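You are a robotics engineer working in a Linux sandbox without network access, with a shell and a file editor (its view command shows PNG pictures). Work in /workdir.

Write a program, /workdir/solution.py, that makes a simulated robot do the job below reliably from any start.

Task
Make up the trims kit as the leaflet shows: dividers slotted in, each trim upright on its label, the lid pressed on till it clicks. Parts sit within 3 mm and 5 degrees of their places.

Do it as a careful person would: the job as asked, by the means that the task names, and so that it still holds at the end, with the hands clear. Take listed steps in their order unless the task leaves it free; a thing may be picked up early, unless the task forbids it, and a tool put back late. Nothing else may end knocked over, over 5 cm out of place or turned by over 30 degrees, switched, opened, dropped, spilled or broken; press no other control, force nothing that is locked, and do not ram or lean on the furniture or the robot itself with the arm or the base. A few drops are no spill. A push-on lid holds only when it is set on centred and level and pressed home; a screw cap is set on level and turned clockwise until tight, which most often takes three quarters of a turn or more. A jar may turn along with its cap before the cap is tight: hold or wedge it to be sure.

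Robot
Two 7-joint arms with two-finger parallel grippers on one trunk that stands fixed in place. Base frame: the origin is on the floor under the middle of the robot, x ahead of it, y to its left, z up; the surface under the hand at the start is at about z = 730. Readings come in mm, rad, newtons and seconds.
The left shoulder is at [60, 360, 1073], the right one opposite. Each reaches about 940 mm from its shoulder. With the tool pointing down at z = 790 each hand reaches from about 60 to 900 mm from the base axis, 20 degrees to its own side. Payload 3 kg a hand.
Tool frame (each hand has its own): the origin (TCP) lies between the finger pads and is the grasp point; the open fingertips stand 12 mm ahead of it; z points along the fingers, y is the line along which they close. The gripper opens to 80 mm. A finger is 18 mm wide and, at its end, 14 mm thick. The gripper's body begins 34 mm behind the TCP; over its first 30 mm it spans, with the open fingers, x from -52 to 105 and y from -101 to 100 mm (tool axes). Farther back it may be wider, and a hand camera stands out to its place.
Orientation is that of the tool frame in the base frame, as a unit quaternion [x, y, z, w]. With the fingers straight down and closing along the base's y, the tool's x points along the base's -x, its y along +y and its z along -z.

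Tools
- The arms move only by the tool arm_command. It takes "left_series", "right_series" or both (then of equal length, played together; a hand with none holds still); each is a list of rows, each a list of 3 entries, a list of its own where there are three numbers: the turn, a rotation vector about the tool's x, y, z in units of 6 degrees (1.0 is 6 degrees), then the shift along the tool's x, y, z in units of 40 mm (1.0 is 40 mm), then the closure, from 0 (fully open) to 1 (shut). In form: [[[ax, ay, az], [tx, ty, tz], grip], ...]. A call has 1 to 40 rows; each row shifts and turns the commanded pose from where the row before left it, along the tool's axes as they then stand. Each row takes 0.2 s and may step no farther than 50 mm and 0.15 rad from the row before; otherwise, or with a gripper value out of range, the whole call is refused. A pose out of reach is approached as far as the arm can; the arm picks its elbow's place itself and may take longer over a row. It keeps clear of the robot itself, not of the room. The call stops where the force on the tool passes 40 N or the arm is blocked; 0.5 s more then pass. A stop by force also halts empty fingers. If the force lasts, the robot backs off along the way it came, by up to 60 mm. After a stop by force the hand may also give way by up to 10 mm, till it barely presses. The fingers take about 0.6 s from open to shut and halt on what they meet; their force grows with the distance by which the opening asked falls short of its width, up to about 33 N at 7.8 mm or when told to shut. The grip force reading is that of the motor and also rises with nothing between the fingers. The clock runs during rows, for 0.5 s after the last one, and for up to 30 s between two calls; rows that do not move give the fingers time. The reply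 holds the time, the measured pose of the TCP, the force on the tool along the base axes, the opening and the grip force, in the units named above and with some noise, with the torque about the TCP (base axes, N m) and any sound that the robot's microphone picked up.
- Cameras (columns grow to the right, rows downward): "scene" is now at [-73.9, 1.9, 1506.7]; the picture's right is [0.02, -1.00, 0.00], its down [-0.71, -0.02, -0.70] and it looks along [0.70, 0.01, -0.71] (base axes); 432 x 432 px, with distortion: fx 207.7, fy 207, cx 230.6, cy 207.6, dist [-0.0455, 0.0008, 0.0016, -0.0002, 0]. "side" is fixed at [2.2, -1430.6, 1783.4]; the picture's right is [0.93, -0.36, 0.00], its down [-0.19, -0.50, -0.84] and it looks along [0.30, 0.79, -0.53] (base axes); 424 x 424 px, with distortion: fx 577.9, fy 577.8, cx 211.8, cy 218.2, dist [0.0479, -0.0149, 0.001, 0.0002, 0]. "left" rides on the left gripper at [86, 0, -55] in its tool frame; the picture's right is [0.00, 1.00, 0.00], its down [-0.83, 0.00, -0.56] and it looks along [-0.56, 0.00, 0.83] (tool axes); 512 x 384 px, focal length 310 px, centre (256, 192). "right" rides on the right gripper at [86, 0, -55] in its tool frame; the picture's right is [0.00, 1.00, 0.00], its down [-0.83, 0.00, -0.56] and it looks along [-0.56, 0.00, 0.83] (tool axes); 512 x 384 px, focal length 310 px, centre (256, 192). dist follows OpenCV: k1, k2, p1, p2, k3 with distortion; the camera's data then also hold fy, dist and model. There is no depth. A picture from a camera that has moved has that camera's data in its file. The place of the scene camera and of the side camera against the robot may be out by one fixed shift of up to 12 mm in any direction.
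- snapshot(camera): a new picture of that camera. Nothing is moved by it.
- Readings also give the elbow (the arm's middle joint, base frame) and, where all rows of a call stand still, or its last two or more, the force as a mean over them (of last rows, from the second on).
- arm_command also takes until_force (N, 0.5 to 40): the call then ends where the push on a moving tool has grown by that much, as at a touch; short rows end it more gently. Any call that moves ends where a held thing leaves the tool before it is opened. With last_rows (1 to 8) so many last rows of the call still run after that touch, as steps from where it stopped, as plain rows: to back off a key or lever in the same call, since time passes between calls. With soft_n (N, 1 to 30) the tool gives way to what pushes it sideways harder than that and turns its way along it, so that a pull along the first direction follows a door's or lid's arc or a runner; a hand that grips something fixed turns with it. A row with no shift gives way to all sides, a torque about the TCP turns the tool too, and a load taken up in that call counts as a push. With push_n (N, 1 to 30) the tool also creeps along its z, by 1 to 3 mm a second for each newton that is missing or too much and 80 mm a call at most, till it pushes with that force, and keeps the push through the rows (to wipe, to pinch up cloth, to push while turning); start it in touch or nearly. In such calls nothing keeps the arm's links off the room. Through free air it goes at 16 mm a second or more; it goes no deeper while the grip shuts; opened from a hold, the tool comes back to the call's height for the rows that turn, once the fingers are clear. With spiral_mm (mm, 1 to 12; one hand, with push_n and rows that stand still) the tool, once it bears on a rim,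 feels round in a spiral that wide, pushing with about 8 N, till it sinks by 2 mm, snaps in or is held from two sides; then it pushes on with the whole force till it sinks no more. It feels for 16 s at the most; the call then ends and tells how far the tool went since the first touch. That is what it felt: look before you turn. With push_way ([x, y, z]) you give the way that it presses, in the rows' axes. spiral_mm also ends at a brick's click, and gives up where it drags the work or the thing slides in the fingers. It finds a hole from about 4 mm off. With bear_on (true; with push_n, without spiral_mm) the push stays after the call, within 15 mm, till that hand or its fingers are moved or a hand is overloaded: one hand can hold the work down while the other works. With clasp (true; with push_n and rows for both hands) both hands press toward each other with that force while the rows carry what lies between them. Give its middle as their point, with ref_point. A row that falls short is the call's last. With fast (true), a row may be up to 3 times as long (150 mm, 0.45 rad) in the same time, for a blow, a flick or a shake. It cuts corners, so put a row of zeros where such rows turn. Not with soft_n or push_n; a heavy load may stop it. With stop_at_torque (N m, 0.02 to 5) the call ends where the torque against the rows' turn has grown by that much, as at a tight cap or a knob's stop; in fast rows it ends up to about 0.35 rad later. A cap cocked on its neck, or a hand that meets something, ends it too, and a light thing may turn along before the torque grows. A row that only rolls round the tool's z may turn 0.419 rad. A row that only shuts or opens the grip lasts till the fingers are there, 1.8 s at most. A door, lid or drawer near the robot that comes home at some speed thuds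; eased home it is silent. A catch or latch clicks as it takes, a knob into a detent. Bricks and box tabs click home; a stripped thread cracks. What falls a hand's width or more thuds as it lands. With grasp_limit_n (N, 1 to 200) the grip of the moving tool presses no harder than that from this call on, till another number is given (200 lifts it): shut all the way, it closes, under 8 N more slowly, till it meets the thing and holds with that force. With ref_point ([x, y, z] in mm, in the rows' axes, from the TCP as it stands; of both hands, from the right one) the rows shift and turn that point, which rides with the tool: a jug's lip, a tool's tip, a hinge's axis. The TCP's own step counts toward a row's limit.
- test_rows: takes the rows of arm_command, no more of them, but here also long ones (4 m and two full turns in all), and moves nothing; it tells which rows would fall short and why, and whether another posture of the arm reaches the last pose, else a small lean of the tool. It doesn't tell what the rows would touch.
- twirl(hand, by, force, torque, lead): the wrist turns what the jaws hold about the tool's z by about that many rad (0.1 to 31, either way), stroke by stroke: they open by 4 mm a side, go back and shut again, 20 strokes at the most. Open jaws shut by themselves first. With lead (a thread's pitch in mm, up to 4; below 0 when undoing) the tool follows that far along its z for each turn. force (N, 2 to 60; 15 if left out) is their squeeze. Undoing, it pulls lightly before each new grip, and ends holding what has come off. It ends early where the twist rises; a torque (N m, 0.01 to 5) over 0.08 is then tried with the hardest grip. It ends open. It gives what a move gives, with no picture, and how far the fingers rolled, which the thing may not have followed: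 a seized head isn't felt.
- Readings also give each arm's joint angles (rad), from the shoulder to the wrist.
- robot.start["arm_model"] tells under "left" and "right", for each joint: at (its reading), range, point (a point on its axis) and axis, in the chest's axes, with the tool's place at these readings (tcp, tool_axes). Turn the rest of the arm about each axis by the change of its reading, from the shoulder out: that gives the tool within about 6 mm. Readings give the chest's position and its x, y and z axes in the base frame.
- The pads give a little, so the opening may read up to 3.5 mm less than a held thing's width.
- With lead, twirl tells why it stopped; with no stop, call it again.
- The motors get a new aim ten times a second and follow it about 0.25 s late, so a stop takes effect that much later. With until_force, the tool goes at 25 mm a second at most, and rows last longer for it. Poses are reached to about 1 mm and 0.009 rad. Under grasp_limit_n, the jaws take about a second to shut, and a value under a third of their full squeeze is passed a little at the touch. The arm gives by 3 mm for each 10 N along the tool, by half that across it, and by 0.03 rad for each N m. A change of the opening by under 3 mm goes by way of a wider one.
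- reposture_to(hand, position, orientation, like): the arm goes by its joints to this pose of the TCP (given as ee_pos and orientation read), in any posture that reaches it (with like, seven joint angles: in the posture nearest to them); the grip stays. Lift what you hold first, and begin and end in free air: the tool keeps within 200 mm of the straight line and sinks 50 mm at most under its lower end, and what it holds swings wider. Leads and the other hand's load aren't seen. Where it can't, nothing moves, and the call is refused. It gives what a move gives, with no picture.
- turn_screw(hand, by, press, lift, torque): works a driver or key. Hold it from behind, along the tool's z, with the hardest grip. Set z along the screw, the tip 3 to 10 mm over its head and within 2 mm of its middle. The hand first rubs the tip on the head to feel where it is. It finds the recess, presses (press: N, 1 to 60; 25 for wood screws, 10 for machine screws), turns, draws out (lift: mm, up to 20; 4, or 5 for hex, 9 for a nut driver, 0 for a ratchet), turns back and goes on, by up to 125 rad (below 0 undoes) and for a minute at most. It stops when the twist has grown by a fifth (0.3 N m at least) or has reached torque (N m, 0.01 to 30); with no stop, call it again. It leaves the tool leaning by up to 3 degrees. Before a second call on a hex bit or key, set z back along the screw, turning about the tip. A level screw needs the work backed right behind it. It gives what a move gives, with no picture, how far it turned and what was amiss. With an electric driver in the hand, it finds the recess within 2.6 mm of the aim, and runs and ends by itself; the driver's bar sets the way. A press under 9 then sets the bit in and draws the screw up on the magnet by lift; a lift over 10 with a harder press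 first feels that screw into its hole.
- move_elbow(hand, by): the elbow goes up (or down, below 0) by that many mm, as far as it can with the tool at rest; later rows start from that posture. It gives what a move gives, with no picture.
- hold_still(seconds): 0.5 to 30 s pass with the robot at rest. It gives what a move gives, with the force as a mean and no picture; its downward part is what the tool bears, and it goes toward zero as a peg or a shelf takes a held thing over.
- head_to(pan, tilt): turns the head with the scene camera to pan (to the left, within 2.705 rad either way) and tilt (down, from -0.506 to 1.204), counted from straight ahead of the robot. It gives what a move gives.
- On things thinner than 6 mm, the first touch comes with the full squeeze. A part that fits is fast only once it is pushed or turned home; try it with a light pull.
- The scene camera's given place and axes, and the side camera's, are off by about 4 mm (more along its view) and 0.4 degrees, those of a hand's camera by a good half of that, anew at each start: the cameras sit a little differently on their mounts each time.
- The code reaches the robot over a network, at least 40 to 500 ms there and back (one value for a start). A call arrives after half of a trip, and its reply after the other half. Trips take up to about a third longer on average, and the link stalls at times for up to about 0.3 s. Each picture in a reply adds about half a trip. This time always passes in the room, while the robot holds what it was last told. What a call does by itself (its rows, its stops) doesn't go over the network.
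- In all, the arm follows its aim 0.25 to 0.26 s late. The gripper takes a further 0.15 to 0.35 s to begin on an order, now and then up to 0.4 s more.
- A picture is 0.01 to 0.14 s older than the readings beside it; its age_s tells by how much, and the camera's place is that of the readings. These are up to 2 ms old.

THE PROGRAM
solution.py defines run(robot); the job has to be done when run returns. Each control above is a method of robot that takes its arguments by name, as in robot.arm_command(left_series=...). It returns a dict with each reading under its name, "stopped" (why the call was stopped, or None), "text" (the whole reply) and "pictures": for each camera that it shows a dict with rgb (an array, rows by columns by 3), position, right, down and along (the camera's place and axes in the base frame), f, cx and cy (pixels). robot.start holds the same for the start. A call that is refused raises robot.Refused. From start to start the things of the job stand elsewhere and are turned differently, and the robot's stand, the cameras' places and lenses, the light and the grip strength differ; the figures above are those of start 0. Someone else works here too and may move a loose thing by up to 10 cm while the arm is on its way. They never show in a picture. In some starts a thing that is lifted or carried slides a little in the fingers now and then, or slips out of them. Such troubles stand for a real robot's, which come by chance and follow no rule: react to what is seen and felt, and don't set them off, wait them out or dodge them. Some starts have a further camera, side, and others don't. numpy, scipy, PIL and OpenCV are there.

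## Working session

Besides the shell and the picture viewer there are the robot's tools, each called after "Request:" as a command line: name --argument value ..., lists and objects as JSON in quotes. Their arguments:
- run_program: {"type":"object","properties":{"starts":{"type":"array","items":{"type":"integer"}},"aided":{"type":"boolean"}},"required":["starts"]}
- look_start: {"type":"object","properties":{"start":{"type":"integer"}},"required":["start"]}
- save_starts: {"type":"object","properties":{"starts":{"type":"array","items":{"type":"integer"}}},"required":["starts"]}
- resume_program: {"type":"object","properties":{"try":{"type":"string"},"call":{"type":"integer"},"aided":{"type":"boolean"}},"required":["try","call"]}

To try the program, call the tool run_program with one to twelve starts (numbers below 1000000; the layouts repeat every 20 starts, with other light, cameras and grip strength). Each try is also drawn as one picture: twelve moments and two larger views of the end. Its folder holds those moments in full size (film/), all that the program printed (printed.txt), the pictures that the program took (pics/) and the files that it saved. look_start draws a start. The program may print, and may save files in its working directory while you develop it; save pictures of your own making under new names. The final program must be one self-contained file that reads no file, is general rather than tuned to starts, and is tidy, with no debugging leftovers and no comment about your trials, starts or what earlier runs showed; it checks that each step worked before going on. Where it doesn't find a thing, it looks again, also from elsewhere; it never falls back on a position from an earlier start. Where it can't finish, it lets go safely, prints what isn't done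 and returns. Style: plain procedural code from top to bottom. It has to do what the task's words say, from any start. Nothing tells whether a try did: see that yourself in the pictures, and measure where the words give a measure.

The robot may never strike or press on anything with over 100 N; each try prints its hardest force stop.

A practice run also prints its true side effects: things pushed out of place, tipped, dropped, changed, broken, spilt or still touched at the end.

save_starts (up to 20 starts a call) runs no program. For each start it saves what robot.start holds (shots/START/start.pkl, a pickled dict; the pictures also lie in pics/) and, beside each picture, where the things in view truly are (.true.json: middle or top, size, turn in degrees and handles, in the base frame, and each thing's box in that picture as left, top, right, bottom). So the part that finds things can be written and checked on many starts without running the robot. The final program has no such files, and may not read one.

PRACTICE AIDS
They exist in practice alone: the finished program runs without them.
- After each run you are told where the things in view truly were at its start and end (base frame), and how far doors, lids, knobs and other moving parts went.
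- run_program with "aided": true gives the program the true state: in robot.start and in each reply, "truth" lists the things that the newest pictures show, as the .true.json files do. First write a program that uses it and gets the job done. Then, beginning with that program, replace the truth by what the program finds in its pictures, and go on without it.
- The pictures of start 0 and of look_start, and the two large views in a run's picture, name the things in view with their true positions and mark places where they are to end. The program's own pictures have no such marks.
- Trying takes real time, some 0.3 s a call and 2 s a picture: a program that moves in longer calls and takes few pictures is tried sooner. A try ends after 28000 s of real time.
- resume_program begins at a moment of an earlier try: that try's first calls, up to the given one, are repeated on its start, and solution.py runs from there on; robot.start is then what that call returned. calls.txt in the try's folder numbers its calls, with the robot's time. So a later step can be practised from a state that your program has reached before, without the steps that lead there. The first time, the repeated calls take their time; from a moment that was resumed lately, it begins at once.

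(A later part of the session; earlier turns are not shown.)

```bash
cd /workdir && cat src/5_handling.py; cat src/z_dev.py
```

```text
# ---------------------------------------------------------------- picking up and putting down

HOVER = 55.0
# A grasp may turn a trim over, span a thing's height, feel on for what it lies on, and lead to the case or to the other hand.
USUAL = dict(other_end=False, endwise=False, sink=0.0, direct=False, to_hand_over=False)


def nearest_hand(thing):
    return "left" if thing.p is not None and thing.p[1] > 0 else "right"


def best_plan(job, options, hands, obstacles):
    """The cheapest option that a hand can reach, from a hover behind it, without touching anything; a place that has failed costs more."""
    if not options:
        return None
    places, turns, gaps, sinks, cost = (np.array([getattr(option, key) for option in options]) for key in ("p", "R", "gap", "sink", "cost"))
    sunk = places + sinks[:, None] / 2 * turns[..., 2]
    cost = cost + sum(120 * (np.linalg.norm((places - miss)[:, :2], axis=1) < 11) for miss in job.misses)
    reach = np.array([[hand in option.hands for option in options] & within_reach(hand, places, turns)
                      & within_reach(hand, places - HOVER * turns[..., 2], turns) for hand in hands])
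    room = np.zeros(len(options))
    for gap in np.unique(gaps):
        some = np.flatnonzero((gaps == gap) & reach.any(axis=0))
        room[some] = np.minimum(clearance(obstacles, np.concatenate(finger_blocks(gap, pitch=8.0)), places[some], turns[some]),
                                clearance(obstacles, BODY, sunk[some], turns[some]))
    cost = np.array([cost - 2 * room.clip(0, 14) + 0.06 * degrees_between(turns, tool(job, hand)[1]) + 12 * (hand != job.busy)
                     + 4 * np.abs(twist(hand, places, turns)) + 15 * ~within_reach(hand, places, turns, 20) for hand in hands])
    cost[~(reach & (room > 2))] = np.inf
    for _ in range(12):
        h, i = np.unravel_index(cost.argmin(), cost.shape)
        if np.isinf(cost[h, i]):
            break
        if arm_can(job, hands[h], [(places[i] - HOVER * turns[i][:, 2], turns[i]), (places[i], turns[i])]):
            options[i].hand = hands[h]
            return options[i]
        cost[h, (degrees_between(turns, turns[i]) < 12) & (np.linalg.norm(places - places[i], axis=1) < 70)] = np.inf
    return None


def option(p, R, gap, cost=0.0, hands=HANDS, **more):
    return SimpleNamespace(p=p, R=R, gap=gap, cost=cost, hands=hands, **{**USUAL, **more})


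def hover_over(job, thing, grasps):
    """Choose a grasp and hover behind it until a fresh look finds the thing where that grasp expects it; None if there is no grasp."""
    last = None
    for _ in range(7):
        if thing.lost or thing.p is None:
            find_again(job, nearest_hand(thing), thing)
            last = None
        plan = best_plan(job, grasps(job, thing), HANDS, standing_about(job, thing))
        if not plan:
            return None
        if last and last.hand == plan.hand and np.linalg.norm(plan.p - last.p) < 14 and degrees_between(plan.R, last.R) < 20:
            return plan
        travel(job, plan.hand, plan.p - HOVER * plan.R[:, 2], plan.R)
        set_gap(job, plan.hand, plan.gap)
        thing.lost = not recognise(job, thing, [look(job, plan.hand, thing)])
        last = plan
    raise Mishap(f"the {thing.name} could not be pinned down")


def close_on(job, thing, plan):
    """From the hover, close the fingers on the thing; the result tells how it sits in the hand."""
    hand, back = plan.hand, -HOVER * plan.R[:, 2]
    width = 2 * thing.half[2] if plan.endwise else thing.width
    set_gap(job, hand, plan.gap)
    glide(job, hand, plan.p + 0.65 * back, plan.R)
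    if not steer(job, hand, plan.p, plan.R, until_force=4) and np.linalg.norm(tool(job, hand)[0] - plan.p) > 2.5:
        job.misses.append(plan.p)
        shift(job, hand, back)
        raise Mishap(f"the fingers met something on the way to the {thing.name}")
    if plan.sink:
        shift(job, hand, plan.sink * plan.R[:, 2], 1.5, until_force=3)
    set_gap(job, hand, 0)
    if not max(0.5 * width, width - 4.5) < gap_of(job, hand) < width + 2:
        job.misses.append(plan.p)
        set_gap(job, hand, plan.gap)
        shift(job, hand, back)
        raise Mishap(f"the fingers did not close on the {thing.name}")
    p, R = tool(job, hand)
    held = R.T @ thing.R @ turned(X, 180 * plan.other_end)
    if not plan.endwise:
        held = turned(Y, np.degrees(np.arctan2(-held[0, 2], -held[2, 2]))) @ DOWN @ turned(Z, 180 * (held[1, 1] < 0))
    return SimpleNamespace(hand=hand, thing=thing, p=R.T @ (thing.p - p) * (1, 0, 1), R=held, width=width, plan=plan)


def grasp(job, thing, plan):
    job.load = close_on(job, thing, plan)
    shift(job, plan.hand, 12 * Z, 4.0)


def feel_load(job, view):
    """Measure from the picture how a trim really sits between the fingers."""
    load = job.load
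    if not load.thing.shape.turned:
        return
    p, R = view.tool
    views = [prepare(job, view, load.thing)]
    fits = [polish(views, load.thing.shape, (p + R @ load.p, R @ load.R), (1.5 * loose, 0.3, 1.5 * loose, 0, 2.5 * loose, 0), R,
                   (3, 3, 2, 2, 2, 2) + (1,) * 7) for loose in (0.4, 1.5, 3.5)]
    fit = max(fits, key=lambda one: one.merit + 0.08 * (one is fits[0]))
    seen_p, seen_R = R.T @ (fit.p - p), R.T @ fit.R
    if fit.edges > 0.3 and (np.linalg.norm(seen_p - load.p) > 2.5 or degrees_between(seen_R, load.R) > 3):
        load.p, load.R = seen_p, seen_R


def let_go(job, gap):
    """Ease off any push, open the fingers, note where the thing is left and draw back along the tool."""
    load, job.load = job.load, None
    p, R = tool(job, load.hand)
    load.thing.p, load.thing.R = p + R @ load.p, R @ load.R
    push = job.reply[load.hand + "_force"][2]
    if push > 8:
        shift(job, load.hand, 0.25 * push * Z, 3.0, until_force=40)
    set_gap(job, load.hand, gap)
    start = tool(job, load.hand)
    clear, hover = ((start[0] - far * R[:, 2], R) for far in (21, HOVER))
    play(job, {load.hand: line(load.hand, start, clear, 6.0) + line(load.hand, clear, hover, 20.0)})


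def put_back(job):
    """Set the load down where it was taken from."""
    plan = job.load.plan
    travel(job, plan.hand, plan.p + 45 * Z, plan.R)
    glide(job, plan.hand, plan.p - 3 * Z, plan.R, 5.0, until_force=6)
    let_go(job, plan.gap)


def free_spots(job, hands):
    """Bare places on the table within easy reach of one of these hands, each with what speaks against it."""
    spots = np.array([(x, y, TABLE + 10) for x in range(370, 700, 30) for y in range(-390, 421, 30)])
    room = np.min([distance_to(other, spots) for other in standing_about(job)], axis=0)
    easy = np.any([np.linalg.norm((spots - shoulder(hand))[:, :2], axis=1) < 680 for hand in hands], axis=0)
    cost = 0.1 * np.linalg.norm(spots - job.case.p, axis=1) + 0.03 * np.linalg.norm(spots - tool(job, job.load.hand)[0], axis=1) - room.clip(0, 90)
    ranked = [(spots[i], cost[i]) for i in np.argsort(cost) if easy[i] and room[i] > 35]
    return [(spot, cost) for spot, cost in ranked[:70] if min(wood_share(job.survey, spot, radius) for radius in (15, 45)) > 0.75]


def set_down(job, ways, takers):
    """Put the load on a free spot in one of those ways, so that one of the takers can take it up afresh."""
    hand, thing = job.load.hand, job.load.thing
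    shift(job, hand, 40 * Z)
    feel_load(job, photograph(job, hand))
    spots = [one for one in free_spots(job, takers) if within_reach(hand, one[0], attitude(easy_yaw(hand, one[0])), 30)]
    for _ in range(4):
        plan = best_plan(job, ways(job, thing, spots[:12]), [hand], standing_about(job))
        if not plan:
            break
        travel(job, hand, plan.p + 60 * Z, plan.R)
        view = photograph(job, hand)
        feel_load(job, view)
        if wood_share([prepare(job, view)], plan.spot, 28 if thing.shape.turned else 65) > 0.7:
            glide(job, hand, plan.p + 12 * Z, plan.R)
            glide(job, hand, plan.p - 5 * Z, plan.R, 2.5, until_force=2.5)
            return let_go(job, plan.gap)
        spots = [one for one in spots if np.linalg.norm(one[0] - plan.spot) > 70]
    put_back(job)
    raise Mishap(f"there is no room to set the {thing.name} down")


def hover_over_case(job, tool_poses):
    """Carry the load over the case until a fresh look finds the case unmoved; then the tool pose to aim for."""
    load = job.load
    for _ in range(5):
        poses = [pose for pose in tool_poses() if within_reach(load.hand, *pose)]
        if not poses:
            put_back(job)
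            raise Mishap("the case has got out of reach")
        p, R = min(poses, key=lambda pose: abs(twist(load.hand, *pose) - 0.5 * twist(load.hand, *tool(job, load.hand))))
        lowest = (hand_points(gap_of(job, load.hand), load) @ R[2]).min()
        travel(job, load.hand, np.r_[p[:2], RIM + 12 - lowest], R)
        view = photograph(job, load.hand)
        feel_load(job, view)
        if not recognise(job, job.case, [prepare(job, view)]):
            find_again(job, load.hand, job.case)
            continue
        aim = min(tool_poses(), key=lambda pose: degrees_between(pose[1], R))
        if np.linalg.norm((aim[0] - p)[:2]) < 10 and degrees_between(aim[1], R) < 5:
            return aim
    raise Mishap("the case could not be pinned down")


def poses_to_set(job, x, y, z, yaw):
    """The two tool poses that put the load level at that place of the case, either way round."""
    turns = [job.case.R @ turned(Z, yaw + half_turn) @ job.load.R.T for half_turn in (0, 180)]
    return [(in_case(job, x, y, z) - R @ job.load.p, R) for R in turns]


def feel_for_seat(job):
    """Bear down lightly with the load and circle until it drops in."""
    hand = job.load.hand
    p, R = tool(job, hand)
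    play(job, {hand: [(p, R)] * 2}, push_n=9, spiral_mm=8, push_way=(R.T @ -Z).tolist())


def fingertips_onto(job, hand, top, force, yaws=(0, 90, 180, 270)):
    """Bring the shut fingers straight down on a point until they push with that force; the height where they stop."""
    turns = [job.case.R @ turned(Z, yaw) @ DOWN for yaw in yaws]
    R = min(turns, key=lambda R: degrees_between(R, tool(job, hand)[1]) + 360 * ~within_reach(hand, top + TIP * Z, R))
    travel(job, hand, np.r_[top[:2], RIM + HOVER], R)
    set_gap(job, hand, 0)
    steer(job, hand, np.r_[top[:2], max(top[2], DIVIDER_TOP) + TIP + 9], R, until_force=5)
    glide(job, hand, top + (TIP - 8) * Z, R, 3.0, until_force=force)
    return tool(job, hand)[0][2] - TIP


# ================= development hooks
import pickle, time, os
np.set_printoptions(suppress=True, precision=1, linewidth=200)
_LIMIT = 1500; _T0 = time.time()
_D = SimpleNamespace(n=0, job=None, truth={}, depth=0, f=open('log.txt', 'w', buffering=1))
def _log(*a): print('%5.0f' % (_D.job.reply['t'] if _D.job else 0), ' ' * _D.depth, *a, file=_D.f)
def _true(name, p, R=None):
    key = {'case': 'trims case', 'lid': 'trims case lid', 'board': 'trims kit parts board'}.get(name, name)
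    c = [t for t in _D.truth.get('now', []) if (key == t['name'] or (name != 'case' and key in t['name']))]
    if not c or p is None: return ''
    t = min(c, key=lambda t: np.linalg.norm(p - t['centre']))
    if R is not None: return 'TRUE %s tilt %s' % (R.T @ (t['centre'] - p), t['tilt'])
    return 'ERR %s tilt %s yaw %s' % (p - t['centre'], t['tilt'], t['yaw'])
def _wrap(name, after=None, before=None):
    fn = globals()[name]
    def w(*a, **k):
        if before: before(*a, **k)
        _D.depth += bool(before)
        try: r = fn(*a, **k)
        finally: _D.depth -= bool(before)
        if after: after(r, *a, **k)
        return r
    globals()[name] = w
def _yaw(R): return np.degrees(np.arctan2(R[1, 0], R[0, 0]))
def _newjob(job, robot):
    _D.job = job
    class Spy:
        start = robot.start; Refused = robot.Refused
        def __getattr__(self, n):
            def call(**k):
                r = getattr(robot, n)(**k)
                if r.get('t', 0) > _LIMIT: raise RuntimeError('dev time limit')
                if n == 'snapshot': _D.truth['now'] = r.get('truth') or []; _D.truth.setdefault('all', []).extend(_D.truth['now'])
                if n == 'reposture_to': _log('REPOSTURE', k['hand'], r[k['hand'] + '_joint angles'], r['stopped'])
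                if n == 'test_rows' and 'fall short' in r['text']: _log('TEST', r['text'][:200])
                if n == 'arm_command':
                    x = [l for l in r['text'].split('\n') if not l.startswith(('left_', 'right_', 'chest', 'head', 't:')) and 'joints allow' not in l and 'stops so far' not in l and 'by as much as was asked' not in l]
                    if x: _log('REPLY', x)
                    if r['stopped']: h = 'left' if 'left_series' in k else 'right'; _log('stop', h, r[h + '_ee_pos'], r[h + '_force'], 'gap', r[h + '_finger_gap'])
                return r
            return call
    job.robot = Spy()
_wrap('new_job', _newjob)
def _photo(v, job, hand):
    _D.n += 1; v.n = _D.n
    L = job.load
    pickle.dump(dict(jpg=cv2.imencode('.png', v.rgb)[1], hand=hand, focal=v.focal, tool=v.tool, gap=v.gap, truth=_D.truth['now'], mount=job.mount, wood=dict(job.wood),
        load=L and (L.hand, L.thing.name, L.p, L.R), things=[(t.name, t.p, t.R, t.home) for t in job.things]), open('v%03d.pkl' % _D.n, 'wb'))
_wrap('photograph', _photo)
_F = {}
def _conv(r, job, views, thing, fit, *a): _F.setdefault(id(thing), []).append((-fit.quality, 'e%.2f t%.2f s%.2f%s' % (fit.edges, fit.tones, fit.share, '' if r else ' x')))
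_wrap('convincing', _conv)
def _rec(r, job, thing, views):
    if len(views) > 1: _D.truth['now'] = _D.truth['all'][:400]
    _log('see', thing.name, [v.n for v in views][:2], r, thing.p, '' if thing.p is None else 'tilt %.0f yaw %.1f' % (tilt_of(thing.R), _yaw(thing.R)), [x[1] for x in sorted(_F.pop(id(thing), []))[:2]], _true(thing.name, thing.p))
_wrap('recognise', _rec)
_wrap('calibrate', lambda r, job: _log('mount', {h: np.round(m, 2).tolist() for h, m in job.mount.items()}, job.case.p))
_wrap('best_plan', lambda r, job, o, *a, **k: _log('plan', len(o), r and (r.hand, r.p, 'lean %.0f gap %.0f cost %.0f' % (tilt_of(-r.R), r.gap, r.cost), 'direct' * r.direct, 'endwise' * r.endwise, 'onward' * r.to_hand_over)))
def _pitch(R): return np.degrees(np.arctan2(-R[0, 2], -R[2, 2]))
_wrap('grasp', lambda r, job, t, g: _log('held', t.name, 'ENDWISE' * g.endwise, gap_of(job, g.hand), job.load.p, 'pitch %.1f' % _pitch(job.load.R)))
_P = []
_wrap('polish', lambda r, *a, **k: (_P.append(r), _P.__delitem__(slice(0, -3))))
def _feel0(job, v): _D.was = job.load.p, job.load.R
def _feel(r, job, v):
    L = job.load; p, R = v.tool; tr = _true(L.thing.name, p + R @ _D.was[0], R)
    if not L.thing.shape.turned: return _log('inhand', v.n, tr)
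    f = max(_P, key=lambda one: one.merit + 0.08 * (one is _P[0]))
    _log('inhand', v.n, _D.was[0], 'pitch %.1f' % _pitch(_D.was[1]), 'SEEN', R.T @ (f.p - p) - _D.was[0], '%.1f m%.2f' % (_pitch(R.T @ f.R) - _pitch(_D.was[1]), f.merit), 'TAKEN' * (L.p is not _D.was[0]), 'gap', v.gap, tr)
_wrap('feel_load', _feel, _feel0)
_wrap('travel', lambda r, job, hand, p, R: (elbow_swing(job, hand) > 1.0 or np.linalg.norm(tool(job, hand)[0] - p) > 4) and _log('JOINTS', hand, job.reply[hand + '_joint angles'], 'short', tool(job, hand)[0] - p))
_wrap('let_go', None, lambda job, gap: _log('let go', tool(job, job.load.hand)[0], 'gap %.1f -> %.1f' % (gap_of(job, job.load.hand), gap), job.reply[job.load.hand + '_force']))
_wrap('off_label', lambda r, job, t, views, *a: _log('off', t.name, [v.n for v in views], r, _true(t.name, cell_of(job, t, CASE_FLOOR + t.half[2]) + (0 if r is None else r))))
_wrap('fingertips_onto', lambda r, job, hand, top, *f: _log('fingertips', top, '%.1f' % r))
for _n in ('retrieve', 'hand_over', 'slot_divider', 'place_trim', 'press_lid_on', 'find_again', 'set_down', 'put_back', 'check_trims', 'slide_case', 'feel_for_seat', 'drag_clear'):
    _wrap(_n, None, (lambda n: lambda job, *a: _log(n.upper(), *[getattr(x, 'name', '') for x in a], 'cpu %.0f wall %.0f' % (time.process_time(), time.time() - _T0)))(_n))
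_wrap('search_dropped', lambda f, views, d, *a: _log('dropped', [v.n for v in views][:3], a[1], f and (f.p, 'e%.2f t%.2f s%.2f tilt %.0f' % (f.edges, f.tones, f.share, tilt_of(f.R)), _true(d.name, f.p))))
_wrap('dropped_in', lambda f, job, views, d, *a: _log('dropped_in', f and (f.p, 'e%.2f t%.2f s%.2f tilt %.0f' % (f.edges, f.tones, f.share, tilt_of(f.R)), _true(d.name, f.p))))
_print = print
def print(*a, **k):
    if 'file' not in k: _log('PRINT', *a)
    _print(*a, **k)
def _result(r, job):
    T = job.robot.snapshot(camera='scene').get('truth') or []
    c = [t for t in T if t['name'] == 'trims case']
    if not c: return _log('RESULT no truth')
    cp = np.array(c[0]['centre']); out = []
    yaw = _yaw(job.case.R); yaw += np.clip((c[0]['yaw'] - yaw + 90) % 180 - 90 - np.clip((c[0]['yaw'] - yaw + 90) % 180 - 90, -0.5, 0.5), -90, 90)
    Rc = turned(Z, yaw)
    want = [(d.name, (d.slot[0], 0, 0)) for d in job.dividers] + [(t.name, (CELL_X[t.cell[0]], CELL_Y * t.cell[1], t.half[2] - 20)) for t in job.trims] + [('case lid', (0, 0, 33))]
    for name, w in want:
        e = min(((np.linalg.norm((t['centre'] - cp) @ Rc - w), t['tilt']) for t in T if name in t['name']), default=(99, 99))
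        out.append((round(float(e[0]), 1), e[1], name))
    _log('RESULT', 'OK' if all(e < 3 and t < 5 for e, t, _ in out) else 'BAD', sorted(out)[::-1][:3], 'tilt', max(o[1] for o in out))
_wrap('withdraw', _result)
```

```bash
cd /workdir && sed -n 1,280p src/6_job.py
```

```text
# ---------------------------------------------------------------- the case

def case_in_reach(job, offset, spare):
    """Whether, with the case shifted so, some hand reaches every cell, and the hand by the rack every slot."""
    def reaches(hand, x, y, spare):
        p = in_case(job, x, y, DIVIDER_TOP) + offset
        return within_reach(hand, p, attitude(easy_yaw(hand, p)), spare)

    return (all(reaches(nearest_hand(job.lid), x, y, spare) for x in SLOTS for y in (-15, 15))
            and all(any(reaches(hand, x, y, spare) for hand in HANDS) for x in CELL_X for y in (-CELL_Y, CELL_Y)))


def rim_grasps(job, case):
    places = [(x, y, 0) for x in (-91, -30, 30, 91) for y in (-67.5, 67.5)] + [(x, y, 90) for x in (-123.5, 123.5) for y in (-33, 33)]
    return [option(in_case(job, x, y, RIM + TIP - 5.5), case.R @ turned(Z, yaw + half_turn) @ DOWN, 18.0, np.hypot(x, y) / 8)
            for x, y, yaw in places for half_turn in (0, 180)]


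def slide_case(job, clear_of=None):
    """Slide the case by its rim, the shortest free way, to where all of it is in reach and it is well clear of that thing."""
    case = job.case
    plan = hover_over(job, case, rim_grasps)

    def far_enough(offset):
        return (case_in_reach(job, offset, 18) and within_reach(plan.hand, plan.p + offset, plan.R)
                and (not clear_of or distance_to(case, clear_of.p - offset) > distance_to(case, clear_of.p) + 35))

    offset = plan and free_shift(case.p + block(-125, 125, -69, 69, -22, -10, 10) @ case.R.T, standing_about(job, case), 8, far_enough)
    if offset is None:
        raise Mishap("there is no free way to slide the case")
    if glide(job, plan.hand, plan.p, plan.R, 5.0, until_force=4):
        set_gap(job, plan.hand, 0)
        if gap_of(job, plan.hand) > 1.5:
            shift(job, plan.hand, offset, 5.0, until_force=9)
            case.p = case.p + (tool(job, plan.hand)[0] - plan.p) * (1, 1, 0)
    set_gap(job, plan.hand, plan.gap)
    shift(job, plan.hand, HOVER * Z)
    if not recognise(job, case, [look(job, plan.hand)]):
        find_again(job, plan.hand, case)
    if not case_in_reach(job, np.zeros(3), 4):
        raise Mishap("the case did not come along")


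def pick_up(job, thing, grasps):
    """Take the thing, having first slid the case if that is partly out of reach or stands in the hand's way."""
    if job.busy and elbow_swing(job, job.busy) > 1.4:
        park(job, job.busy)
    if not case_in_reach(job, np.zeros(3), 4):
        slide_case(job)
    for second_look in (False, True):
        plan = hover_over(job, thing, grasps)
        if plan:
            return grasp(job, thing, plan)
        if second_look and distance_to(job.case, thing.p) < 130:
            slide_case(job, thing)
        thing.lost = True
    raise Mishap(f"no hand can get at the {thing.name}")


# ---------------------------------------------------------------- the dividers

MEETING = np.array([540.0, 0.0, 900.0])


def hands_for_slots(job):
    return [hand for hand in HANDS if within_reach(hand, job.case.p, attitude(easy_yaw(hand, job.case.p)))]


def divider_grasps(job, divider):
    """From above; a short one a little off its middle, so that the fingers miss the long one that it crosses."""
    turns = [divider.R @ turned(Z, half_turn) @ DOWN for half_turn in (0, 180)]
    along = 13.5 if divider.slot[1] else 0
    return [option(divider.p + 15 * Z + along * R[:, 0], R, gap, 18 - gap, hands_for_slots(job)) for R in turns for gap in (17.0, 11.0)]


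def other_hand(hand):
    return HANDS[1 - HANDS.index(hand)]


def spans_across(divider, middle, R, roll, cost, givers):
    """Grasps of a dropped divider by its two long edges; one near an end leaves room for the other hand to take it."""
    p = middle - (TIP + 3.5 - 20 * abs(np.sin(roll))) * R[:, 2]
    along, options = np.linalg.norm(middle - divider.p), []
    for gap in 40 * np.cos(roll) + np.array([14, 8]):
        options.append(option(p, R, gap, cost + 200 + 0.3 * along - gap, endwise=True, sink=9.0))
        if 50 < along < 75 and abs(roll) < 0.2:
            options.append(option(p, R, gap, cost + 120 - gap, givers, endwise=True, sink=9.0, to_hand_over=True))
    return options


def pinches_on(divider, middle, R, roll, cost, takers):
    """Grasps of a dropped divider by a long edge; one on the top edge, not too near an end, leads straight to the slot."""
    along, side, options = np.linalg.norm(middle - divider.p), -np.sign(R[:, 2] @ divider.R[:, 2]), []
    for out, gap in product((15, 22), (17.0, 11.0)):
        p = middle + side * 15 * divider.R[:, 2] - (out - 15) * R[:, 2]
        gap += (32.5 - out) * np.tan(abs(roll)) // 2 * 2
        options.append(option(p, R, gap, cost + 200 + 0.3 * along + 2 * out - gap))
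        if side > 0 and along < 0.62 * divider.half[0]:
            options.append(option(p, R, gap, cost + 0.5 * along + 2 * out - gap, takers, direct=True))
    return options


def dropped_grasps(job, divider):
    """Grasps from all sides of a divider that lies anyhow."""
    takers, options = hands_for_slots(job), []
    places = np.r_[13.5, 26, np.arange(divider.half[0] - 13, 35, -13)]
    for quarter, half_turn, roll in product(range(4), (0, 180), range(-30, 31, 10)):
        R = divider.R @ turned(X, 90 * quarter) @ turned(Z, half_turn) @ DOWN @ turned(X, roll)
        grasps, hands = (spans_across, [other_hand(hand) for hand in takers]) if quarter % 2 else (pinches_on, takers)
        for x in np.r_[places, -places] if R[2, 2] < -0.6 else ():
            options += grasps(divider, divider.p + x * divider.R[:, 0], R, np.radians(roll), abs(roll) + 0.3 * tilt_of(-R), hands)
    return options


def ways_to_lay_flat(job, divider, spots):
    """Tool poses that lay the held divider on a spot, or stand it there so aslant that it falls flat."""
    load = job.load
    points, options = hand_points(gap_of(job, load.hand), load), []
    for yaw in range(0, 360, 30):
        R = turned(Z, yaw) @ DOWN @ turned(X, 0 if load.plan.endwise else 26)
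        span = np.outer(np.linspace(-1, 1, 9), R @ load.R[:, 0] * divider.half[0])
        for spot, cost in spots:
            room = min(distance_to(other, spot + span).min() for other in standing_about(job))
            if room > 40 and (spot + span)[:, 0].min() > 335:
                p = np.r_[(spot - R @ load.p)[:2], TABLE + 3 - (points @ R[2]).min()]
                options.append(option(p, R, load.width + 20, cost - min(room, 80), spot=spot))
    return options


def hand_over(job, divider):
    """Hold the spanned divider aslant in front of the robot, for the other hand to take it by its top edge."""
    giver, taker = job.load.hand, other_hand(job.load.hand)
    turns = [turned(X, -45 * SIDE[taker]) @ turned(Z, half_turn) @ job.load.R.T for half_turn in (0, 180)]
    R = min(turns, key=lambda R: R[2, 2])
    travel(job, giver, MEETING - R @ job.load.p, R)
    p, R = tool(job, giver)
    divider.p, divider.R = p + R @ job.load.p, R @ job.load.R
    beyond = (divider.p - p) @ divider.R[:, 0]
    plan = option(divider.p + divider.R @ (np.sign(beyond) * max(80 - abs(beyond), 14), 0, 15), divider.R @ DOWN, 20.0, hand=taker)
    if abs(twist(taker, plan.p, plan.R)) > np.pi / 2:
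        plan.R = plan.R @ turned(Z, 180)
    try:
        glide(job, taker, plan.p - 2 * HOVER * plan.R[:, 2], plan.R, 40.0)
        taken = close_on(job, divider, plan)
    except Mishap:
        glide(job, taker, PARKED[taker], DOWN, 40.0)
        raise
    spot, _ = (free_spots(job, [taker]) or [(job.load.plan.p, 0)])[0]
    taken.plan = option(spot + 25 * Z, attitude(easy_yaw(taker, spot)), plan.gap, hand=taker)
    let_go(job, 60)
    job.load = taken
    park(job, giver)
    job.busy = taker


def drag_clear(job, divider):
    """Drag a divider that lies flat, with the fingertips on its face, to where a hand can span it; False if there is no way."""
    others, (length, thickness, height) = in_parts(job), divider.half
    level = attitude(np.arctan2(divider.R[1, 0], divider.R[0, 0]))
    spans = [np.r_[(divider.p + x * level[:, 0])[:2], TABLE + TIP] + hand_points(60) @ level.T for x in (-55, 55)]
    presses = [option(divider.p + x * divider.R[:, 0] + (TIP + 8) * Z, turned(Z, yaw) @ level, 0.0, abs(x) / 3, sink=10.0)
               for x in length * np.linspace(-0.7, 0.7, 7) for yaw in range(0, 360, 10)]
    plan = abs(divider.R[2, 1]) > 0.9 and best_plan(job, presses, HANDS, others)
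    if not plan:
        return False

    def roomy(offset):
        return (offset.any() and within_reach(plan.hand, plan.p + offset, plan.R) and (divider.p + offset)[0] > 330 + length
                and any(all(distance_to(other, span + offset).min() > 8 for other in others) for span in spans))

    face = divider.p + block(-length, length, 0, 0, -height, height, 10) @ divider.R.T + thickness * Z
    in_the_way = [other for other in others if other.name != "board" or face[:, 2].max() < BOARD]
    offset = free_shift(np.r_[face, plan.p - 6 * Z + BODY @ plan.R.T], in_the_way, 1, roomy)
    if offset is None:
        return False
    travel(job, plan.hand, plan.p + HOVER * Z, plan.R)
    set_gap(job, plan.hand, 0)
    glide(job, plan.hand, plan.p - 12 * Z, plan.R, 4.0, until_force=3)
    p, R = tool(job, plan.hand)
    play(job, {plan.hand: [(p, R)] * 3 + line(plan.hand, (p, R), (p + offset, R), 7.0)}, push_n=5)
    divider.p = divider.p + tool(job, plan.hand)[0] - p
    shift(job, plan.hand, HOVER * Z)
    return True


def retrieve(job, divider):
    """One move with a dropped divider; True once a hand holds it by its top edge, or it has fallen into its slot."""
    find_dropped(job, divider)
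    seat, slot = seat_of(job, divider)
    if np.linalg.norm(divider.p - seat) < 8 and abs(divider.R[:, 1] @ slot[:, 1]) > 0.995 and divider.R[2, 2] > 0:
        return True
    plan = best_plan(job, dropped_grasps(job, divider), HANDS, in_parts(job))
    if not plan:
        from_case = distance_to(job.case, divider.p)
        if from_case > 8 and drag_clear(job, divider):
            return False
        if 8 < from_case < 130:
            slide_case(job, divider)
            return False
        raise Mishap(f"no hand can get at the {divider.name}")
    travel(job, plan.hand, plan.p - HOVER * plan.R[:, 2], plan.R)
    grasp(job, divider, plan)
    if plan.to_hand_over:
        hand_over(job, divider)
    elif not plan.direct:
        set_down(job, ways_to_lay_flat, [other_hand(hand) for hand in hands_for_slots(job)])
    return bool(job.load)


def enter_case(job, p, R):
    """Dip the divider's nearer end into the case, slide it up to its wall and level it; then both ends are in.

    If it meets something, how far it has pushed the case tells how it sits off in the fingers."""
    load, hand = job.load, job.load.hand
    half_length, slot = load.thing.half[0], (load.thing.slot[0], 0, RIM)
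    along = R @ load.R[:, 0]
    along *= np.sign(along @ (shoulder(hand) - p))
    level = p + (RIM - 8 - CASE_FLOOR) * Z
    pivot = np.r_[(level + R @ load.p + half_length * along)[:2], RIM]
    tip = rotation(np.cross(Z, along) * 11 / half_length)
    dipped, push, play_in_slot = pivot + tip @ (level - pivot), 0.4 + half_length / 60, 1.1

    def gets_to(place, turn, force):
        return any(glide(job, hand, place, turn, 3.0, until_force=force) for _ in range(2))

    glide(job, hand, dipped - 5 * along + 20 * Z, tip @ R)
    near_end_in = gets_to(dipped - 5 * along, tip @ R, 3)
    if (near_end_in and gets_to(dipped + (push + play_in_slot) * along, tip @ R, 12)
            and gets_to(level + (push - 0.3) * along, R, 3)):
        return p + push * along
    shift(job, hand, 30 * Z, 8.0)
    before = in_case(job, *slot)
    recognise(job, job.case, [look(job, hand)])
    pushed = (in_case(job, *slot) - before) @ along
    off = 5 if not near_end_in else min(pushed - push, 8) if pushed > 0.8 else -4
    load.p = load.p + off * along @ R
    raise Mishap(f"the {load.thing.name} caught on the case")


def slot_divider(job, divider):
    """Lower the divider into its slot by feel. One that sticks part way is pressed down, since it would lift the case."""
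    x, yaw = divider.slot
    if not job.load and not divider.home:
        if not divider.lost:
            pick_up(job, divider, divider_grasps)
        elif not retrieve(job, divider):
            return False
    seated = False
    if job.load:
        hand = job.load.hand
        p, R = hover_over_case(job, lambda: poses_to_set(job, x, 0, CASE_FLOOR + 20, yaw))
        p = enter_case(job, p, R)
        glide(job, hand, p - 6 * Z, R, 5.0, until_force=9)
        if tool(job, hand)[0][2] > p[2] + 12:
            feel_for_seat(job)
        seated = abs(tool(job, hand)[0][2] - p[2]) < 1.5
    divider.home, divider.lost = True, False
    job.case.shape = case_shape([one.slot for one in job.dividers if one.home])
    if job.load:
        let_go(job, 12)
    if not seated:
        press_divider(job, divider)
    return True


def press_divider(job, divider):
    """Press a divider down near both ends and feel whether its top is then at the right height."""
    x, yaw = divider.slot
    hand = job.busy if job.busy in hands_for_slots(job) else nearest_hand(job.case)
    for _ in range(3):
        if not recognise(job, job.case, [look(job, hand)]):
            find_again(job, hand, job.case)
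        heights = [fingertips_onto(job, hand, in_case(job, x + along * (yaw == 0), along * (yaw != 0), DIVIDER_TOP), 16, (yaw + 90, yaw - 90))
                   for along in (0.65 * divider.half[0], -0.65 * divider.half[0])]
        shift(job, hand, 45 * Z)
        proud = np.abs(np.array(heights) - DIVIDER_TOP).max()
        if proud < 1.5:
            return
```

```bash
cd /workdir && sed -n 281,545p src/6_job.py; cat dev/e.py dev/d6.py dev/dl.sh
```

```text
    if proud > 3:
        job.faults.append(f"the {divider.name} is not right down in its slot")


# ---------------------------------------------------------------- the trims

# The fingers fit a cell only at this angle to its sides, and only down to this height round the widest trims.
CELL_ANGLE = 39.5
LOWEST_TIP = CASE_FLOOR + 28.5


def cell_of(job, trim, z):
    return in_case(job, CELL_X[trim.cell[0]], CELL_Y * trim.cell[1], z)


def cell_turns(job):
    return [job.case.R @ turned(Z, yaw + half_turn) @ DOWN for yaw in (CELL_ANGLE, -CELL_ANGLE) for half_turn in (0, 180)]


def lowest_tip(trim):
    return LOWEST_TIP - (17 - trim.half[0]) * 0.7


def hands_for_cell(job, trim):
    return [hand for hand in HANDS if any(within_reach(hand, cell_of(job, trim, DIVIDER_TOP), R) for R in cell_turns(job))]


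def endwise_grasps(trim):
    """Grasps by the two ends, for a trim that lies alongside something."""
    heading = np.degrees(np.arctan2(trim.R[1, 2], trim.R[0, 2]))
    turns = [turned(Z, heading + quarter) @ DOWN @ turned(Y, slant) for quarter in (90, -90) for slant in range(-45, 46, 15)]
    return [option(trim.p - back * R[:, 2], R, 2 * trim.half[2] + spare, 300 + 0.4 * tilt_of(-R) + back - spare, endwise=True)
            for R in turns for back in (0, 4, 8, 12) for spare in (16, 9)]


def trim_grasps(job, trim):
    """Grasps by the top that can go straight into the cell, and deeper or slanted ones for a stop on the way."""
    radius, _, top = trim.half
    upright = tilt_of(trim.R) < 1
    placers = hands_for_cell(job, trim)
    lap = max(6.5, CASE_FLOOR + 2 * top - lowest_tip(trim))
    axis = trim.R[:, 2]
    level = turned(Z, 0 if upright else np.degrees(np.arctan2(axis[1], axis[0]))) @ turned(Y, tilt_of(trim.R))
    options = []
    for other_end in (False, True) if trim.two_ended and tilt_of(trim.R) > 60 else (False,):
        frame = level @ turned(X, 180 * other_end)
        for spin in turned(Z, np.arange(0, 360, 15.0)):
            for slant in (0, 10, -10, 20, -20, 30, -30, 38, -38, 45, -45, 60, -60, 75, -75, 90, -90, 105, -105, 120, -120):
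                R = frame @ spin @ DOWN @ turned(Y, -slant)
                if R[2, 2] > -0.6 or abs(R[2, 1]) > (0.4 if tilt_of(trim.R) < 60 else 0.1):
                    continue
                cost = 100 + 100 * (abs(slant) > 45) + 0.4 * tilt_of(-R) + 0.4 * abs(slant) + 40 * abs(R[2, 1])
                for gap, cramp in ((2 * radius + 18, 0), (2 * radius + 9, 14)):
                    options += [option(trim.p + (top - 11) * frame[:, 2] - back * R[:, 2], R, gap, cost + cramp + back ** 2 / 5,
                                       other_end=other_end) for back in range(0, 17 if upright and abs(slant) < 40 else 9, 4)]
                    if upright and slant == 0:
                        options.append(option(trim.p + (top - lap + TIP) * Z, R, gap, cramp, placers, direct=True))
    return options + (endwise_grasps(trim) if tilt_of(trim.R) > 75 else [])


def ways_to_set_down(job, trim, spots):
    """Tool poses that stand the held trim on a spot, or else lay it with its top toward the robot."""
    load = job.load
    slant = 90 if load.plan.endwise else np.degrees(np.arctan2(-load.R[0, 2], -load.R[2, 2]))
    options = []
    for tilt, extra in ((0, 0), (4, 8), (8, 16), (12, 28), (16, 45), (90, 150)):
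        pitch = slant - np.sign(slant) * tilt
        for yaw in range(0, 360, 30) if abs(pitch) < 52 and (tilt <= abs(slant) or tilt == 90) else ():
            R = turned(Z, yaw) @ DOWN @ turned(Y, -pitch)
            axis = R @ load.R[:, 2]
            height = TABLE + abs(axis[2]) * trim.half[2] + np.hypot(*axis[:2]) * trim.half[0]
            facing = 40 * axis[0] if tilt == 90 else 25 * -R[0, 2]
            options += [option(np.r_[spot[:2], height] - R @ load.p, R, load.width + 20, cost + extra + facing, spot=spot)
                        for spot, cost in spots]
    return options


def lower_into_cell(job, trim):
    """Stand the held trim on its label; False, with the trim still held, if it sits too badly in the fingers."""
    load, hand = job.load, job.load.hand
    p, R = hover_over_case(job, lambda: [(cell_of(job, trim, DIVIDER_TOP), R) for R in cell_turns(job)])
    foot = R @ (load.p - trim.half[2] * load.R[:, 2])
    height = max(CASE_FLOOR + 0.7 - foot[2], lowest_tip(trim) + TIP)
    if tilt_of(R @ load.R) > 7 or np.linalg.norm(foot[:2]) > 4 or height + foot[2] > CASE_FLOOR + 11:
        return False
    leeway = 1.0 + 0.7 * (17 - trim.half[0])
    p = np.r_[p[:2] - foot[:2] * min(1.0, leeway / np.linalg.norm(foot[:2])), height]
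    steer(job, hand, np.r_[p[:2], max(height, RIM + TIP) + 4], R, until_force=3)
    steer(job, hand, p, R, until_force=3)
    if tool(job, hand)[0][2] + foot[2] > CASE_FLOOR + 12:
        shift(job, hand, 45 * Z, 8.0)
        raise Mishap(f"the {trim.name} met something on the way into its cell")
    trim.home = True
    let_go(job, max(gap_of(job, hand) + 3.3, 2 * trim.half[0] + 1.2 + leeway))
    return True


def off_label(job, trim, views, clearly=0.4):
    """How far the trim stands from the middle of its label, or None if it isn't seen upright in its cell."""
    middle = cell_of(job, trim, CASE_FLOOR + trim.half[2])
    if match(views, trim.in_cell, middle[None], np.eye(3)[None], 0)[2][0] < 0.3:
        return None
    fit = max((polish(views, trim.in_cell, (middle, np.eye(3)), (loose, loose, 0, 0, 0, 0)) for loose in (1.5, 6, 9)),
              key=lambda one: one.merit)
    return fit.p - middle if fit.edges > clearly and fit.tones > 0.15 else None


def hand_for_cell(job, trim):
    placers = hands_for_cell(job, trim) or [nearest_hand(job.case)]
    return job.busy if job.busy in placers else placers[0]


def look_into_cell(job, trim, wrist=None):
    """Views of the trim's cell: from where the hand is, if it is just above, or with the wrist turned by that much."""
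    hand = hand_for_cell(job, trim)
    if wrist is None and np.linalg.norm(tool(job, hand)[0] - cell_of(job, trim, RIM + 45)) < 30:
        views = [look(job, hand)]
    else:
        views = look_at(job, hand, cell_of(job, trim, DIVIDER_TOP), 170, wrist or 0)
    if recognise(job, job.case, views):
        return views
    find_again(job, hand, job.case)
    return []


def centre_on_label(job, trim):
    """Check the trim from above and, while it is off the middle of its label, slide it with a fingertip."""
    off = np.zeros(3)
    for wrist in (0, 0, 90, -90, 45, -45):
        off = off_label(job, trim, look_into_cell(job, trim, wrist if off is None else None))
        if off is not None and np.linalg.norm(off) < 1.7:
            return True
        if off is not None:
            hand = hand_for_cell(job, trim)
            fingertips_onto(job, hand, cell_of(job, trim, CASE_FLOOR + 2 * trim.half[2]) + off, 2)
            p, R = tool(job, hand)
            play(job, {hand: [(p, R)] * 3 + line(hand, (p, R), (p - off, R), 0.6) + [(p - off, R)] * 2}, push_n=2.5)
            shift(job, hand, (RIM + 45 - p[2]) * Z, 8.0)
    return False


def place_trim(job, trim):
    """One move with the trim: into its cell if it can go straight there, else to a better place."""
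    if trim.lost and off_label(job, trim, look_into_cell(job, trim, 0), 0.52) is not None:
        trim.lost, trim.home = False, True
    if not trim.home:
        if not job.load:
            pick_up(job, trim, trim_grasps)
        if not (job.load.plan.direct and lower_into_cell(job, trim)):
            set_down(job, ways_to_set_down, hands_for_cell(job, trim))
            return False
    centre_on_label(job, trim)
    return True


def check_trims(job, case):
    """Look over the filled case, and closely at any trim that seems to be off its label."""
    hand = nearest_hand(case)
    views = look_at(job, hand, case.p, 230, slant=10)
    if not recognise(job, case, views):
        find_again(job, hand, case)
        return False
    offs = [off_label(job, trim, views) for trim in job.trims]
    for trim, off in zip(job.trims, offs):
        if (off is None or np.linalg.norm(off) > 2) and not centre_on_label(job, trim):
            job.faults.append(f"the {trim.name} does not stand squarely on its label")
    return True


# ---------------------------------------------------------------- the lid

def lid_grasps(job, lid):
    """Across the handle, leaning no more than the reach calls for."""
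    options = []
    for half_turn in (0, 180):
        for pitch in range(-28, 29, 4):
            for roll in range(-18, 19, 3):
                R = lid.R @ turned(Z, half_turn) @ DOWN @ turned(Y, pitch) @ turned(X, roll)
                rise = 11.5 + 9 * abs(np.sin(np.radians(pitch))) + 28 * abs(np.sin(np.radians(roll)))
                options.append(option(lid.p + rise * lid.R[:, 2], R, 32.0, 2 * abs(pitch) + 5 * abs(roll)))
    return options


def press_lid_on(job, lid):
    """Set the lid on the rim and press it till it clicks; while it doesn't, lift it and try a little to one side."""
    if lid.home:
        return True
    if not job.load:
        pick_up(job, lid, lid_grasps)
    hand = job.load.hand
    for x, y in ((0, 0), (4, 0), (-4, 0), (0, 2.5), (0, -2.5), (8, 0), (-8, 0)):
        p, R = hover_over_case(job, lambda: poses_to_set(job, x, y, RIM - 6 + lid.half[2], 0))
        job.clicked = False
        if steer(job, hand, p + 13 * Z, R, until_force=6):
            glide(job, hand, p - 8 * Z, R, 2.0, until_force=6)
        for force in (28, 34):
            if not job.clicked:
                shift(job, hand, -16 * Z, 1.3, until_force=max(1.0, force - job.reply[hand + "_force"][2]))
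        if job.clicked:
            lid.home = True
            let_go(job, 40)
            return True
        shift(job, hand, 15 * Z, 4.0)
    put_back(job)
    raise Mishap("the lid does not click on")


# ---------------------------------------------------------------- the whole job

def new_job(robot):
    job = SimpleNamespace(robot=robot, reply=robot.start, grip=dict.fromkeys(HANDS, 0.0), load=None, busy=None, wood={},
                          mount={hand: np.zeros(6) for hand in HANDS}, survey=[], misses=[], faults=[], clicked=False)
    job.case = new_thing("case", (125, 69, 26), case_shape([]), [(0, 26)], supports=(TABLE,), seeds=2000)
    job.leaflet, job.lid = leaflet_thing(), lid_thing()
    job.dividers = [divider_thing("long divider", 121, SLOTS, (0, 0))] + [divider_thing("short divider", 65, (), (x, 90)) for x in SLOTS]
    job.trims = [trim_thing(name, make, colour, (column, row)) for name, make, colour, column, row in KIT]
    small = sorted(job.trims + [trim_thing(*spare, None) for spare in SPARES], key=lambda trim: -np.hypot(*TONES[trim.colour][2:]))
    job.boards = [board_thing(), board_thing()]
    job.things = [job.case, job.leaflet, job.lid, *job.dividers, *job.boards, *small]
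    return job


def persist(job, step, thing):
    """Repeat a step until it says that it is done; False after too many mishaps, with the hand empty."""
    mishaps = 0
    for _ in range(16):
        try:
            if step(job, thing):
                return True
        except (Mishap, job.robot.Refused) as mishap:
            print(f"{mishap}; trying again")
            mishaps += 1
            if mishaps == 6:
                break
    if job.load:
        put_back(job)
    return False


def withdraw(job):
    """Let go of any load and take the hand well clear of the kit."""
    for _ in range(3):
        try:
            if job.load:
                put_back(job)
            if job.busy:
                park(job, job.busy)
        except (Mishap, job.robot.Refused) as mishap:
            print(f"While taking the hand clear: {mishap}")


def run(robot):
    job = new_job(robot)
    try:
        take_stock(job)
        if all(persist(job, slot_divider, divider) and not job.faults for divider in job.dividers):
            left_over = [trim for trim in job.trims if not persist(job, place_trim, trim)]
            if all([persist(job, place_trim, trim) for trim in left_over]):
                persist(job, check_trims, job.case)
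                persist(job, press_lid_on, job.lid)
    except (Mishap, robot.Refused) as mishap:
        print(f"Stopping: {mishap}")
    withdraw(job)
    job.faults += [f"the {thing.name} is not in place" for thing in job.dividers + job.trims + [job.lid] if not thing.home]
    print("Not done: " + "; ".join(job.faults) if job.faults else "The kit is made up and the lid has clicked on.")
"""Offline helpers on the real program's code."""
import sys, pickle, glob, importlib.util, numpy as np, cv2
from types import SimpleNamespace
src = ''.join(open(f).read() for f in sorted(glob.glob('/workdir/src/[1-9]_*.py')))
exec(src, globals())
np.set_printoptions(suppress=True, precision=1, linewidth=200)
def load(run, n, hide_load=True):
    d = pickle.load(open(f'/workdir/runs/{run}/v{n:03d}.pkl', 'rb'))
    job = new_job(SimpleNamespace(start={}))
    job.mount, job.wood = d['mount'], d['wood']
    if not job.wood or n <= 18:
        last = pickle.load(open(sorted(glob.glob(f'/workdir/runs/{run}/v*.pkl'))[-1], 'rb'))
        job.mount, job.wood = last['mount'], last['wood']
    for t, (name, p, R, home) in zip(job.things, d['things']): t.p, t.R, t.home = p, R, home
    job.case.shape = case_shape([one.slot for one in job.dividers if one.home])
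    if d['load']:
        h, name, p, R = d['load'][:4]
        cands = [t for t in job.things if t.name == name and not t.home]
        job.load = SimpleNamespace(hand=h, thing=cands[0], p=p, R=R)
    rgb = cv2.imdecode(d['jpg'], 1)
    v = aim_view(job, SimpleNamespace(hand=d['hand'], rgb=rgb, focal=d['focal'], centre=(np.array(rgb.shape[1::-1]) - 1) / 2, tool=d['tool'], gap=d['gap'], n=n, truth=d['truth']))
    return job, prepare(job, v, None if hide_load or not job.load else job.load.thing)
def thing(job, name): return next(t for t in job.things if t.name == name)
def truth(v, name):
    key = {'case': 'trims case', 'lid': 'trims case lid'}.get(name, name)
    return [t for t in v.truth if key == t['name'] or (name != 'case' and key in t['name'])]
def draw(v, items, scale=2, crop=None):
    im = cv2.resize(v.rgb, None, fx=scale, fy=scale, interpolation=cv2.INTER_CUBIC)
    for shape, p, R, col in items:
        if shape.turned:
            e = R.T @ (v.eye - p); R = R @ rotation(Z * np.arctan2(e[1], e[0]))
        e = R.T @ (v.eye - p); n = shape.count
        face = np.maximum(*(((e - shape.points[:n]) * f[:n]).sum(1) for f in shape.faces)) > 0
        for u in pixels(v, p + shape.points[:n][face] @ R.T):
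            cv2.circle(im, tuple(int(x) for x in np.clip((u + 0.5) * scale - 0.5, -999, 9999).round()), 1, col, -1)
    if crop is not None: x0, y0, x1, y1 = (int(c * scale) for c in crop); im = im[max(y0,0):y1, max(x0,0):x1]
    return im
def sheet(ims, cols=2, out='/workdir/v/m1.png'):
    h = max(i.shape[0] for i in ims); w = max(i.shape[1] for i in ims)
    rows = (len(ims) + cols - 1) // cols
    S = np.zeros((rows * h, cols * w, 3), np.uint8)
    for k, i in enumerate(ims): S[k // cols * h:k // cols * h + i.shape[0], k % cols * w:k % cols * w + i.shape[1]] = i
    cv2.imwrite(out, S[..., ::-1])
if __name__ == '__main__':
    run = sys.argv[1]; ns = [int(a) for a in sys.argv[2:]]
    ims = []
    for n in ns:
        d = pickle.load(open(f'/workdir/runs/{run}/v{n:03d}.pkl', 'rb')); im = cv2.imdecode(d['jpg'], 1).copy()
        if len(ns) <= 2: im = cv2.resize(im, None, fx=1.5, fy=1.5, interpolation=cv2.INTER_CUBIC)
        cv2.putText(im, str(n), (4, 16), 0, 0.6, (255, 255, 0), 2); ims.append(im)
    sheet(ims, 2 if len(ims) <= 4 else 3)
import sys; sys.path.insert(0,'/workdir/dev')
from e import *
import e
e.arm_can = lambda *a: True
e.tool = lambda job, hand: (PARKED[hand], DOWN)
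job, v = load('035_start69', 25)
d = [t for t in job.dividers if not t.home][0]; d.lost=True
for k in range(4):
    plan = best_plan(job, dropped_grasps(job, d), HANDS, in_parts(job))
    print(plan.hand, plan.p, plan.cost, plan.endwise, plan.to_hand_over, plan.gap)
    job.misses.append(plan.p)
#!/bin/sh
awk -v t=${2:-60} -v u=${3:-9999} '$1>=t && $1<=u' /workdir/runs/$1/log.txt | grep -E "EMUL|DRAG|dropped|plan|PRINT|held|SLIDE|HAND_O|SET_D|stop |PUT_B|RESULT|let go|FEEL" | cut -c1-190
```

```bash
cd /workdir && ls runs/036_start73 | head -20; grep -n "tilt 90\|tilt 180\|RESULT\|PRINT" runs/036_start73/log.txt | cut -c1-200 | head -30; echo; grep -n "red spool\|RESULT\|PRINT" runs/036_start76/log.txt | cut -c1-220
```

```text
calls.txt
film
film.png
log.txt
pics
printed.txt
solution.py
v001.pkl
v002.pkl
v003.pkl
v004.pkl
v005.pkl
v006.pkl
v007.pkl
v008.pkl
v009.pkl
v010.pkl
v011.pkl
v012.pkl
v013.pkl
15:   60  see white spool [1, 2] True [723.5 147.8 744. ] tilt 90 yaw -104.1 ['e0.64 t0.57 s2.17', 'e0.54 t0.52 s2.02'] ERR [-0.5 -0.2  0. ] tilt 90 yaw -14.0
93:  369   see white spool [37] True [723.9 148.  744. ] tilt 90 yaw -104.0 ['e0.75 t0.62 s0.71', 'e0.83 t0.63 s0.64'] ERR [-0.1 -0.   0. ] tilt 90 yaw -14.0
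97:  381    inhand 38 [ 6.2 -0.  13.3] pitch 45.3 SEEN [ 0.8  0.2 -0.1] -0.7 m1.20  gap 26.4 TRUE [ 0.1 -0.2  0.6] tilt 90
104:  399   see white spool [40] True [486.3 -91.6 749. ] tilt 0 yaw 0.0 ['e0.95 t0.61 s0.70', 'e0.99 t0.61 s0.70'] ERR [0.3 0.4 0. ] tilt 180 yaw -102.0
106:  405   see white spool [41] True [486.  -91.7 749. ] tilt 0 yaw 0.0 ['e0.85 t0.72 s0.70', 'e0.86 t0.72 s0.70'] ERR [0.  0.3 0. ] tilt 180 yaw -102.0
109:  420   inhand 42 [ 0.  -0.  19.3] pitch -0.0 SEEN [-0.2  0.1 -0.5] 0.3 m1.03  gap 26.6 TRUE [ 0.4 -0.1  0. ] tilt 180
113:  434   off white spool [43] [ 0.2 -0.   0. ] ERR [ 0.7 -1.1  0. ] tilt 180 yaw -89.0
164:  598   off white spool [57] [0.1 0.4 0. ] ERR [-0.7  0.5  0. ] tilt 180 yaw -90.0
182:  650  RESULT BAD [(1.9, 0, 'press stud tin'), (1.5, 0, 'blue spool'), (1.4, 0, 'red spool')] tilt 180
183:  650  PRINT The kit is made up and the lid has clicked on.

9:   59  see red spool [1, 2] True [662.7 236.2 757. ] tilt 0 yaw -115.1 ['e0.88 t0.70 s2.60', 'e0.91 t0.72 s2.59'] ERR [-0.3  0.2  0. ] tilt 0 yaw 111.0
38:  153  PRINT the short divider caught on the case; trying again
70:  264  PRINT the needle tube slipped out of the fingers; trying again
95:  352  PLACE_TRIM red spool cpu 72 wall 586
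97:  360   see red spool [38] True [663.1 236.  757. ] tilt 0 yaw -115.1 ['e0.82 t0.62 s0.64', 'e0.82 t0.62 s0.64'] ERR [ 0.1 -0.   0. ] tilt 0 yaw 111.0
99:  372   held red spool  26.9 [ 0.1  0.  19.9] pitch 0.1
104:  390   off red spool [40] [0.8 0.8 0. ] ERR [-0.  -0.3  0. ] tilt 0 yaw 111.0
109:  409  PRINT the fingers did not close on the white spool; trying again
180:  644   off red spool [62] [1.2 1.2 0. ] ERR [-0.2  0.1  0. ] tilt 0 yaw 111.0
198:  692  RESULT BAD [(3.0, 0, 'red spool'), (1.6, 0, 'press stud tin'), (1.6, 0, 'elastic roll')] tilt 0
199:  692  PRINT The kit is made up and the lid has clicked on.
```

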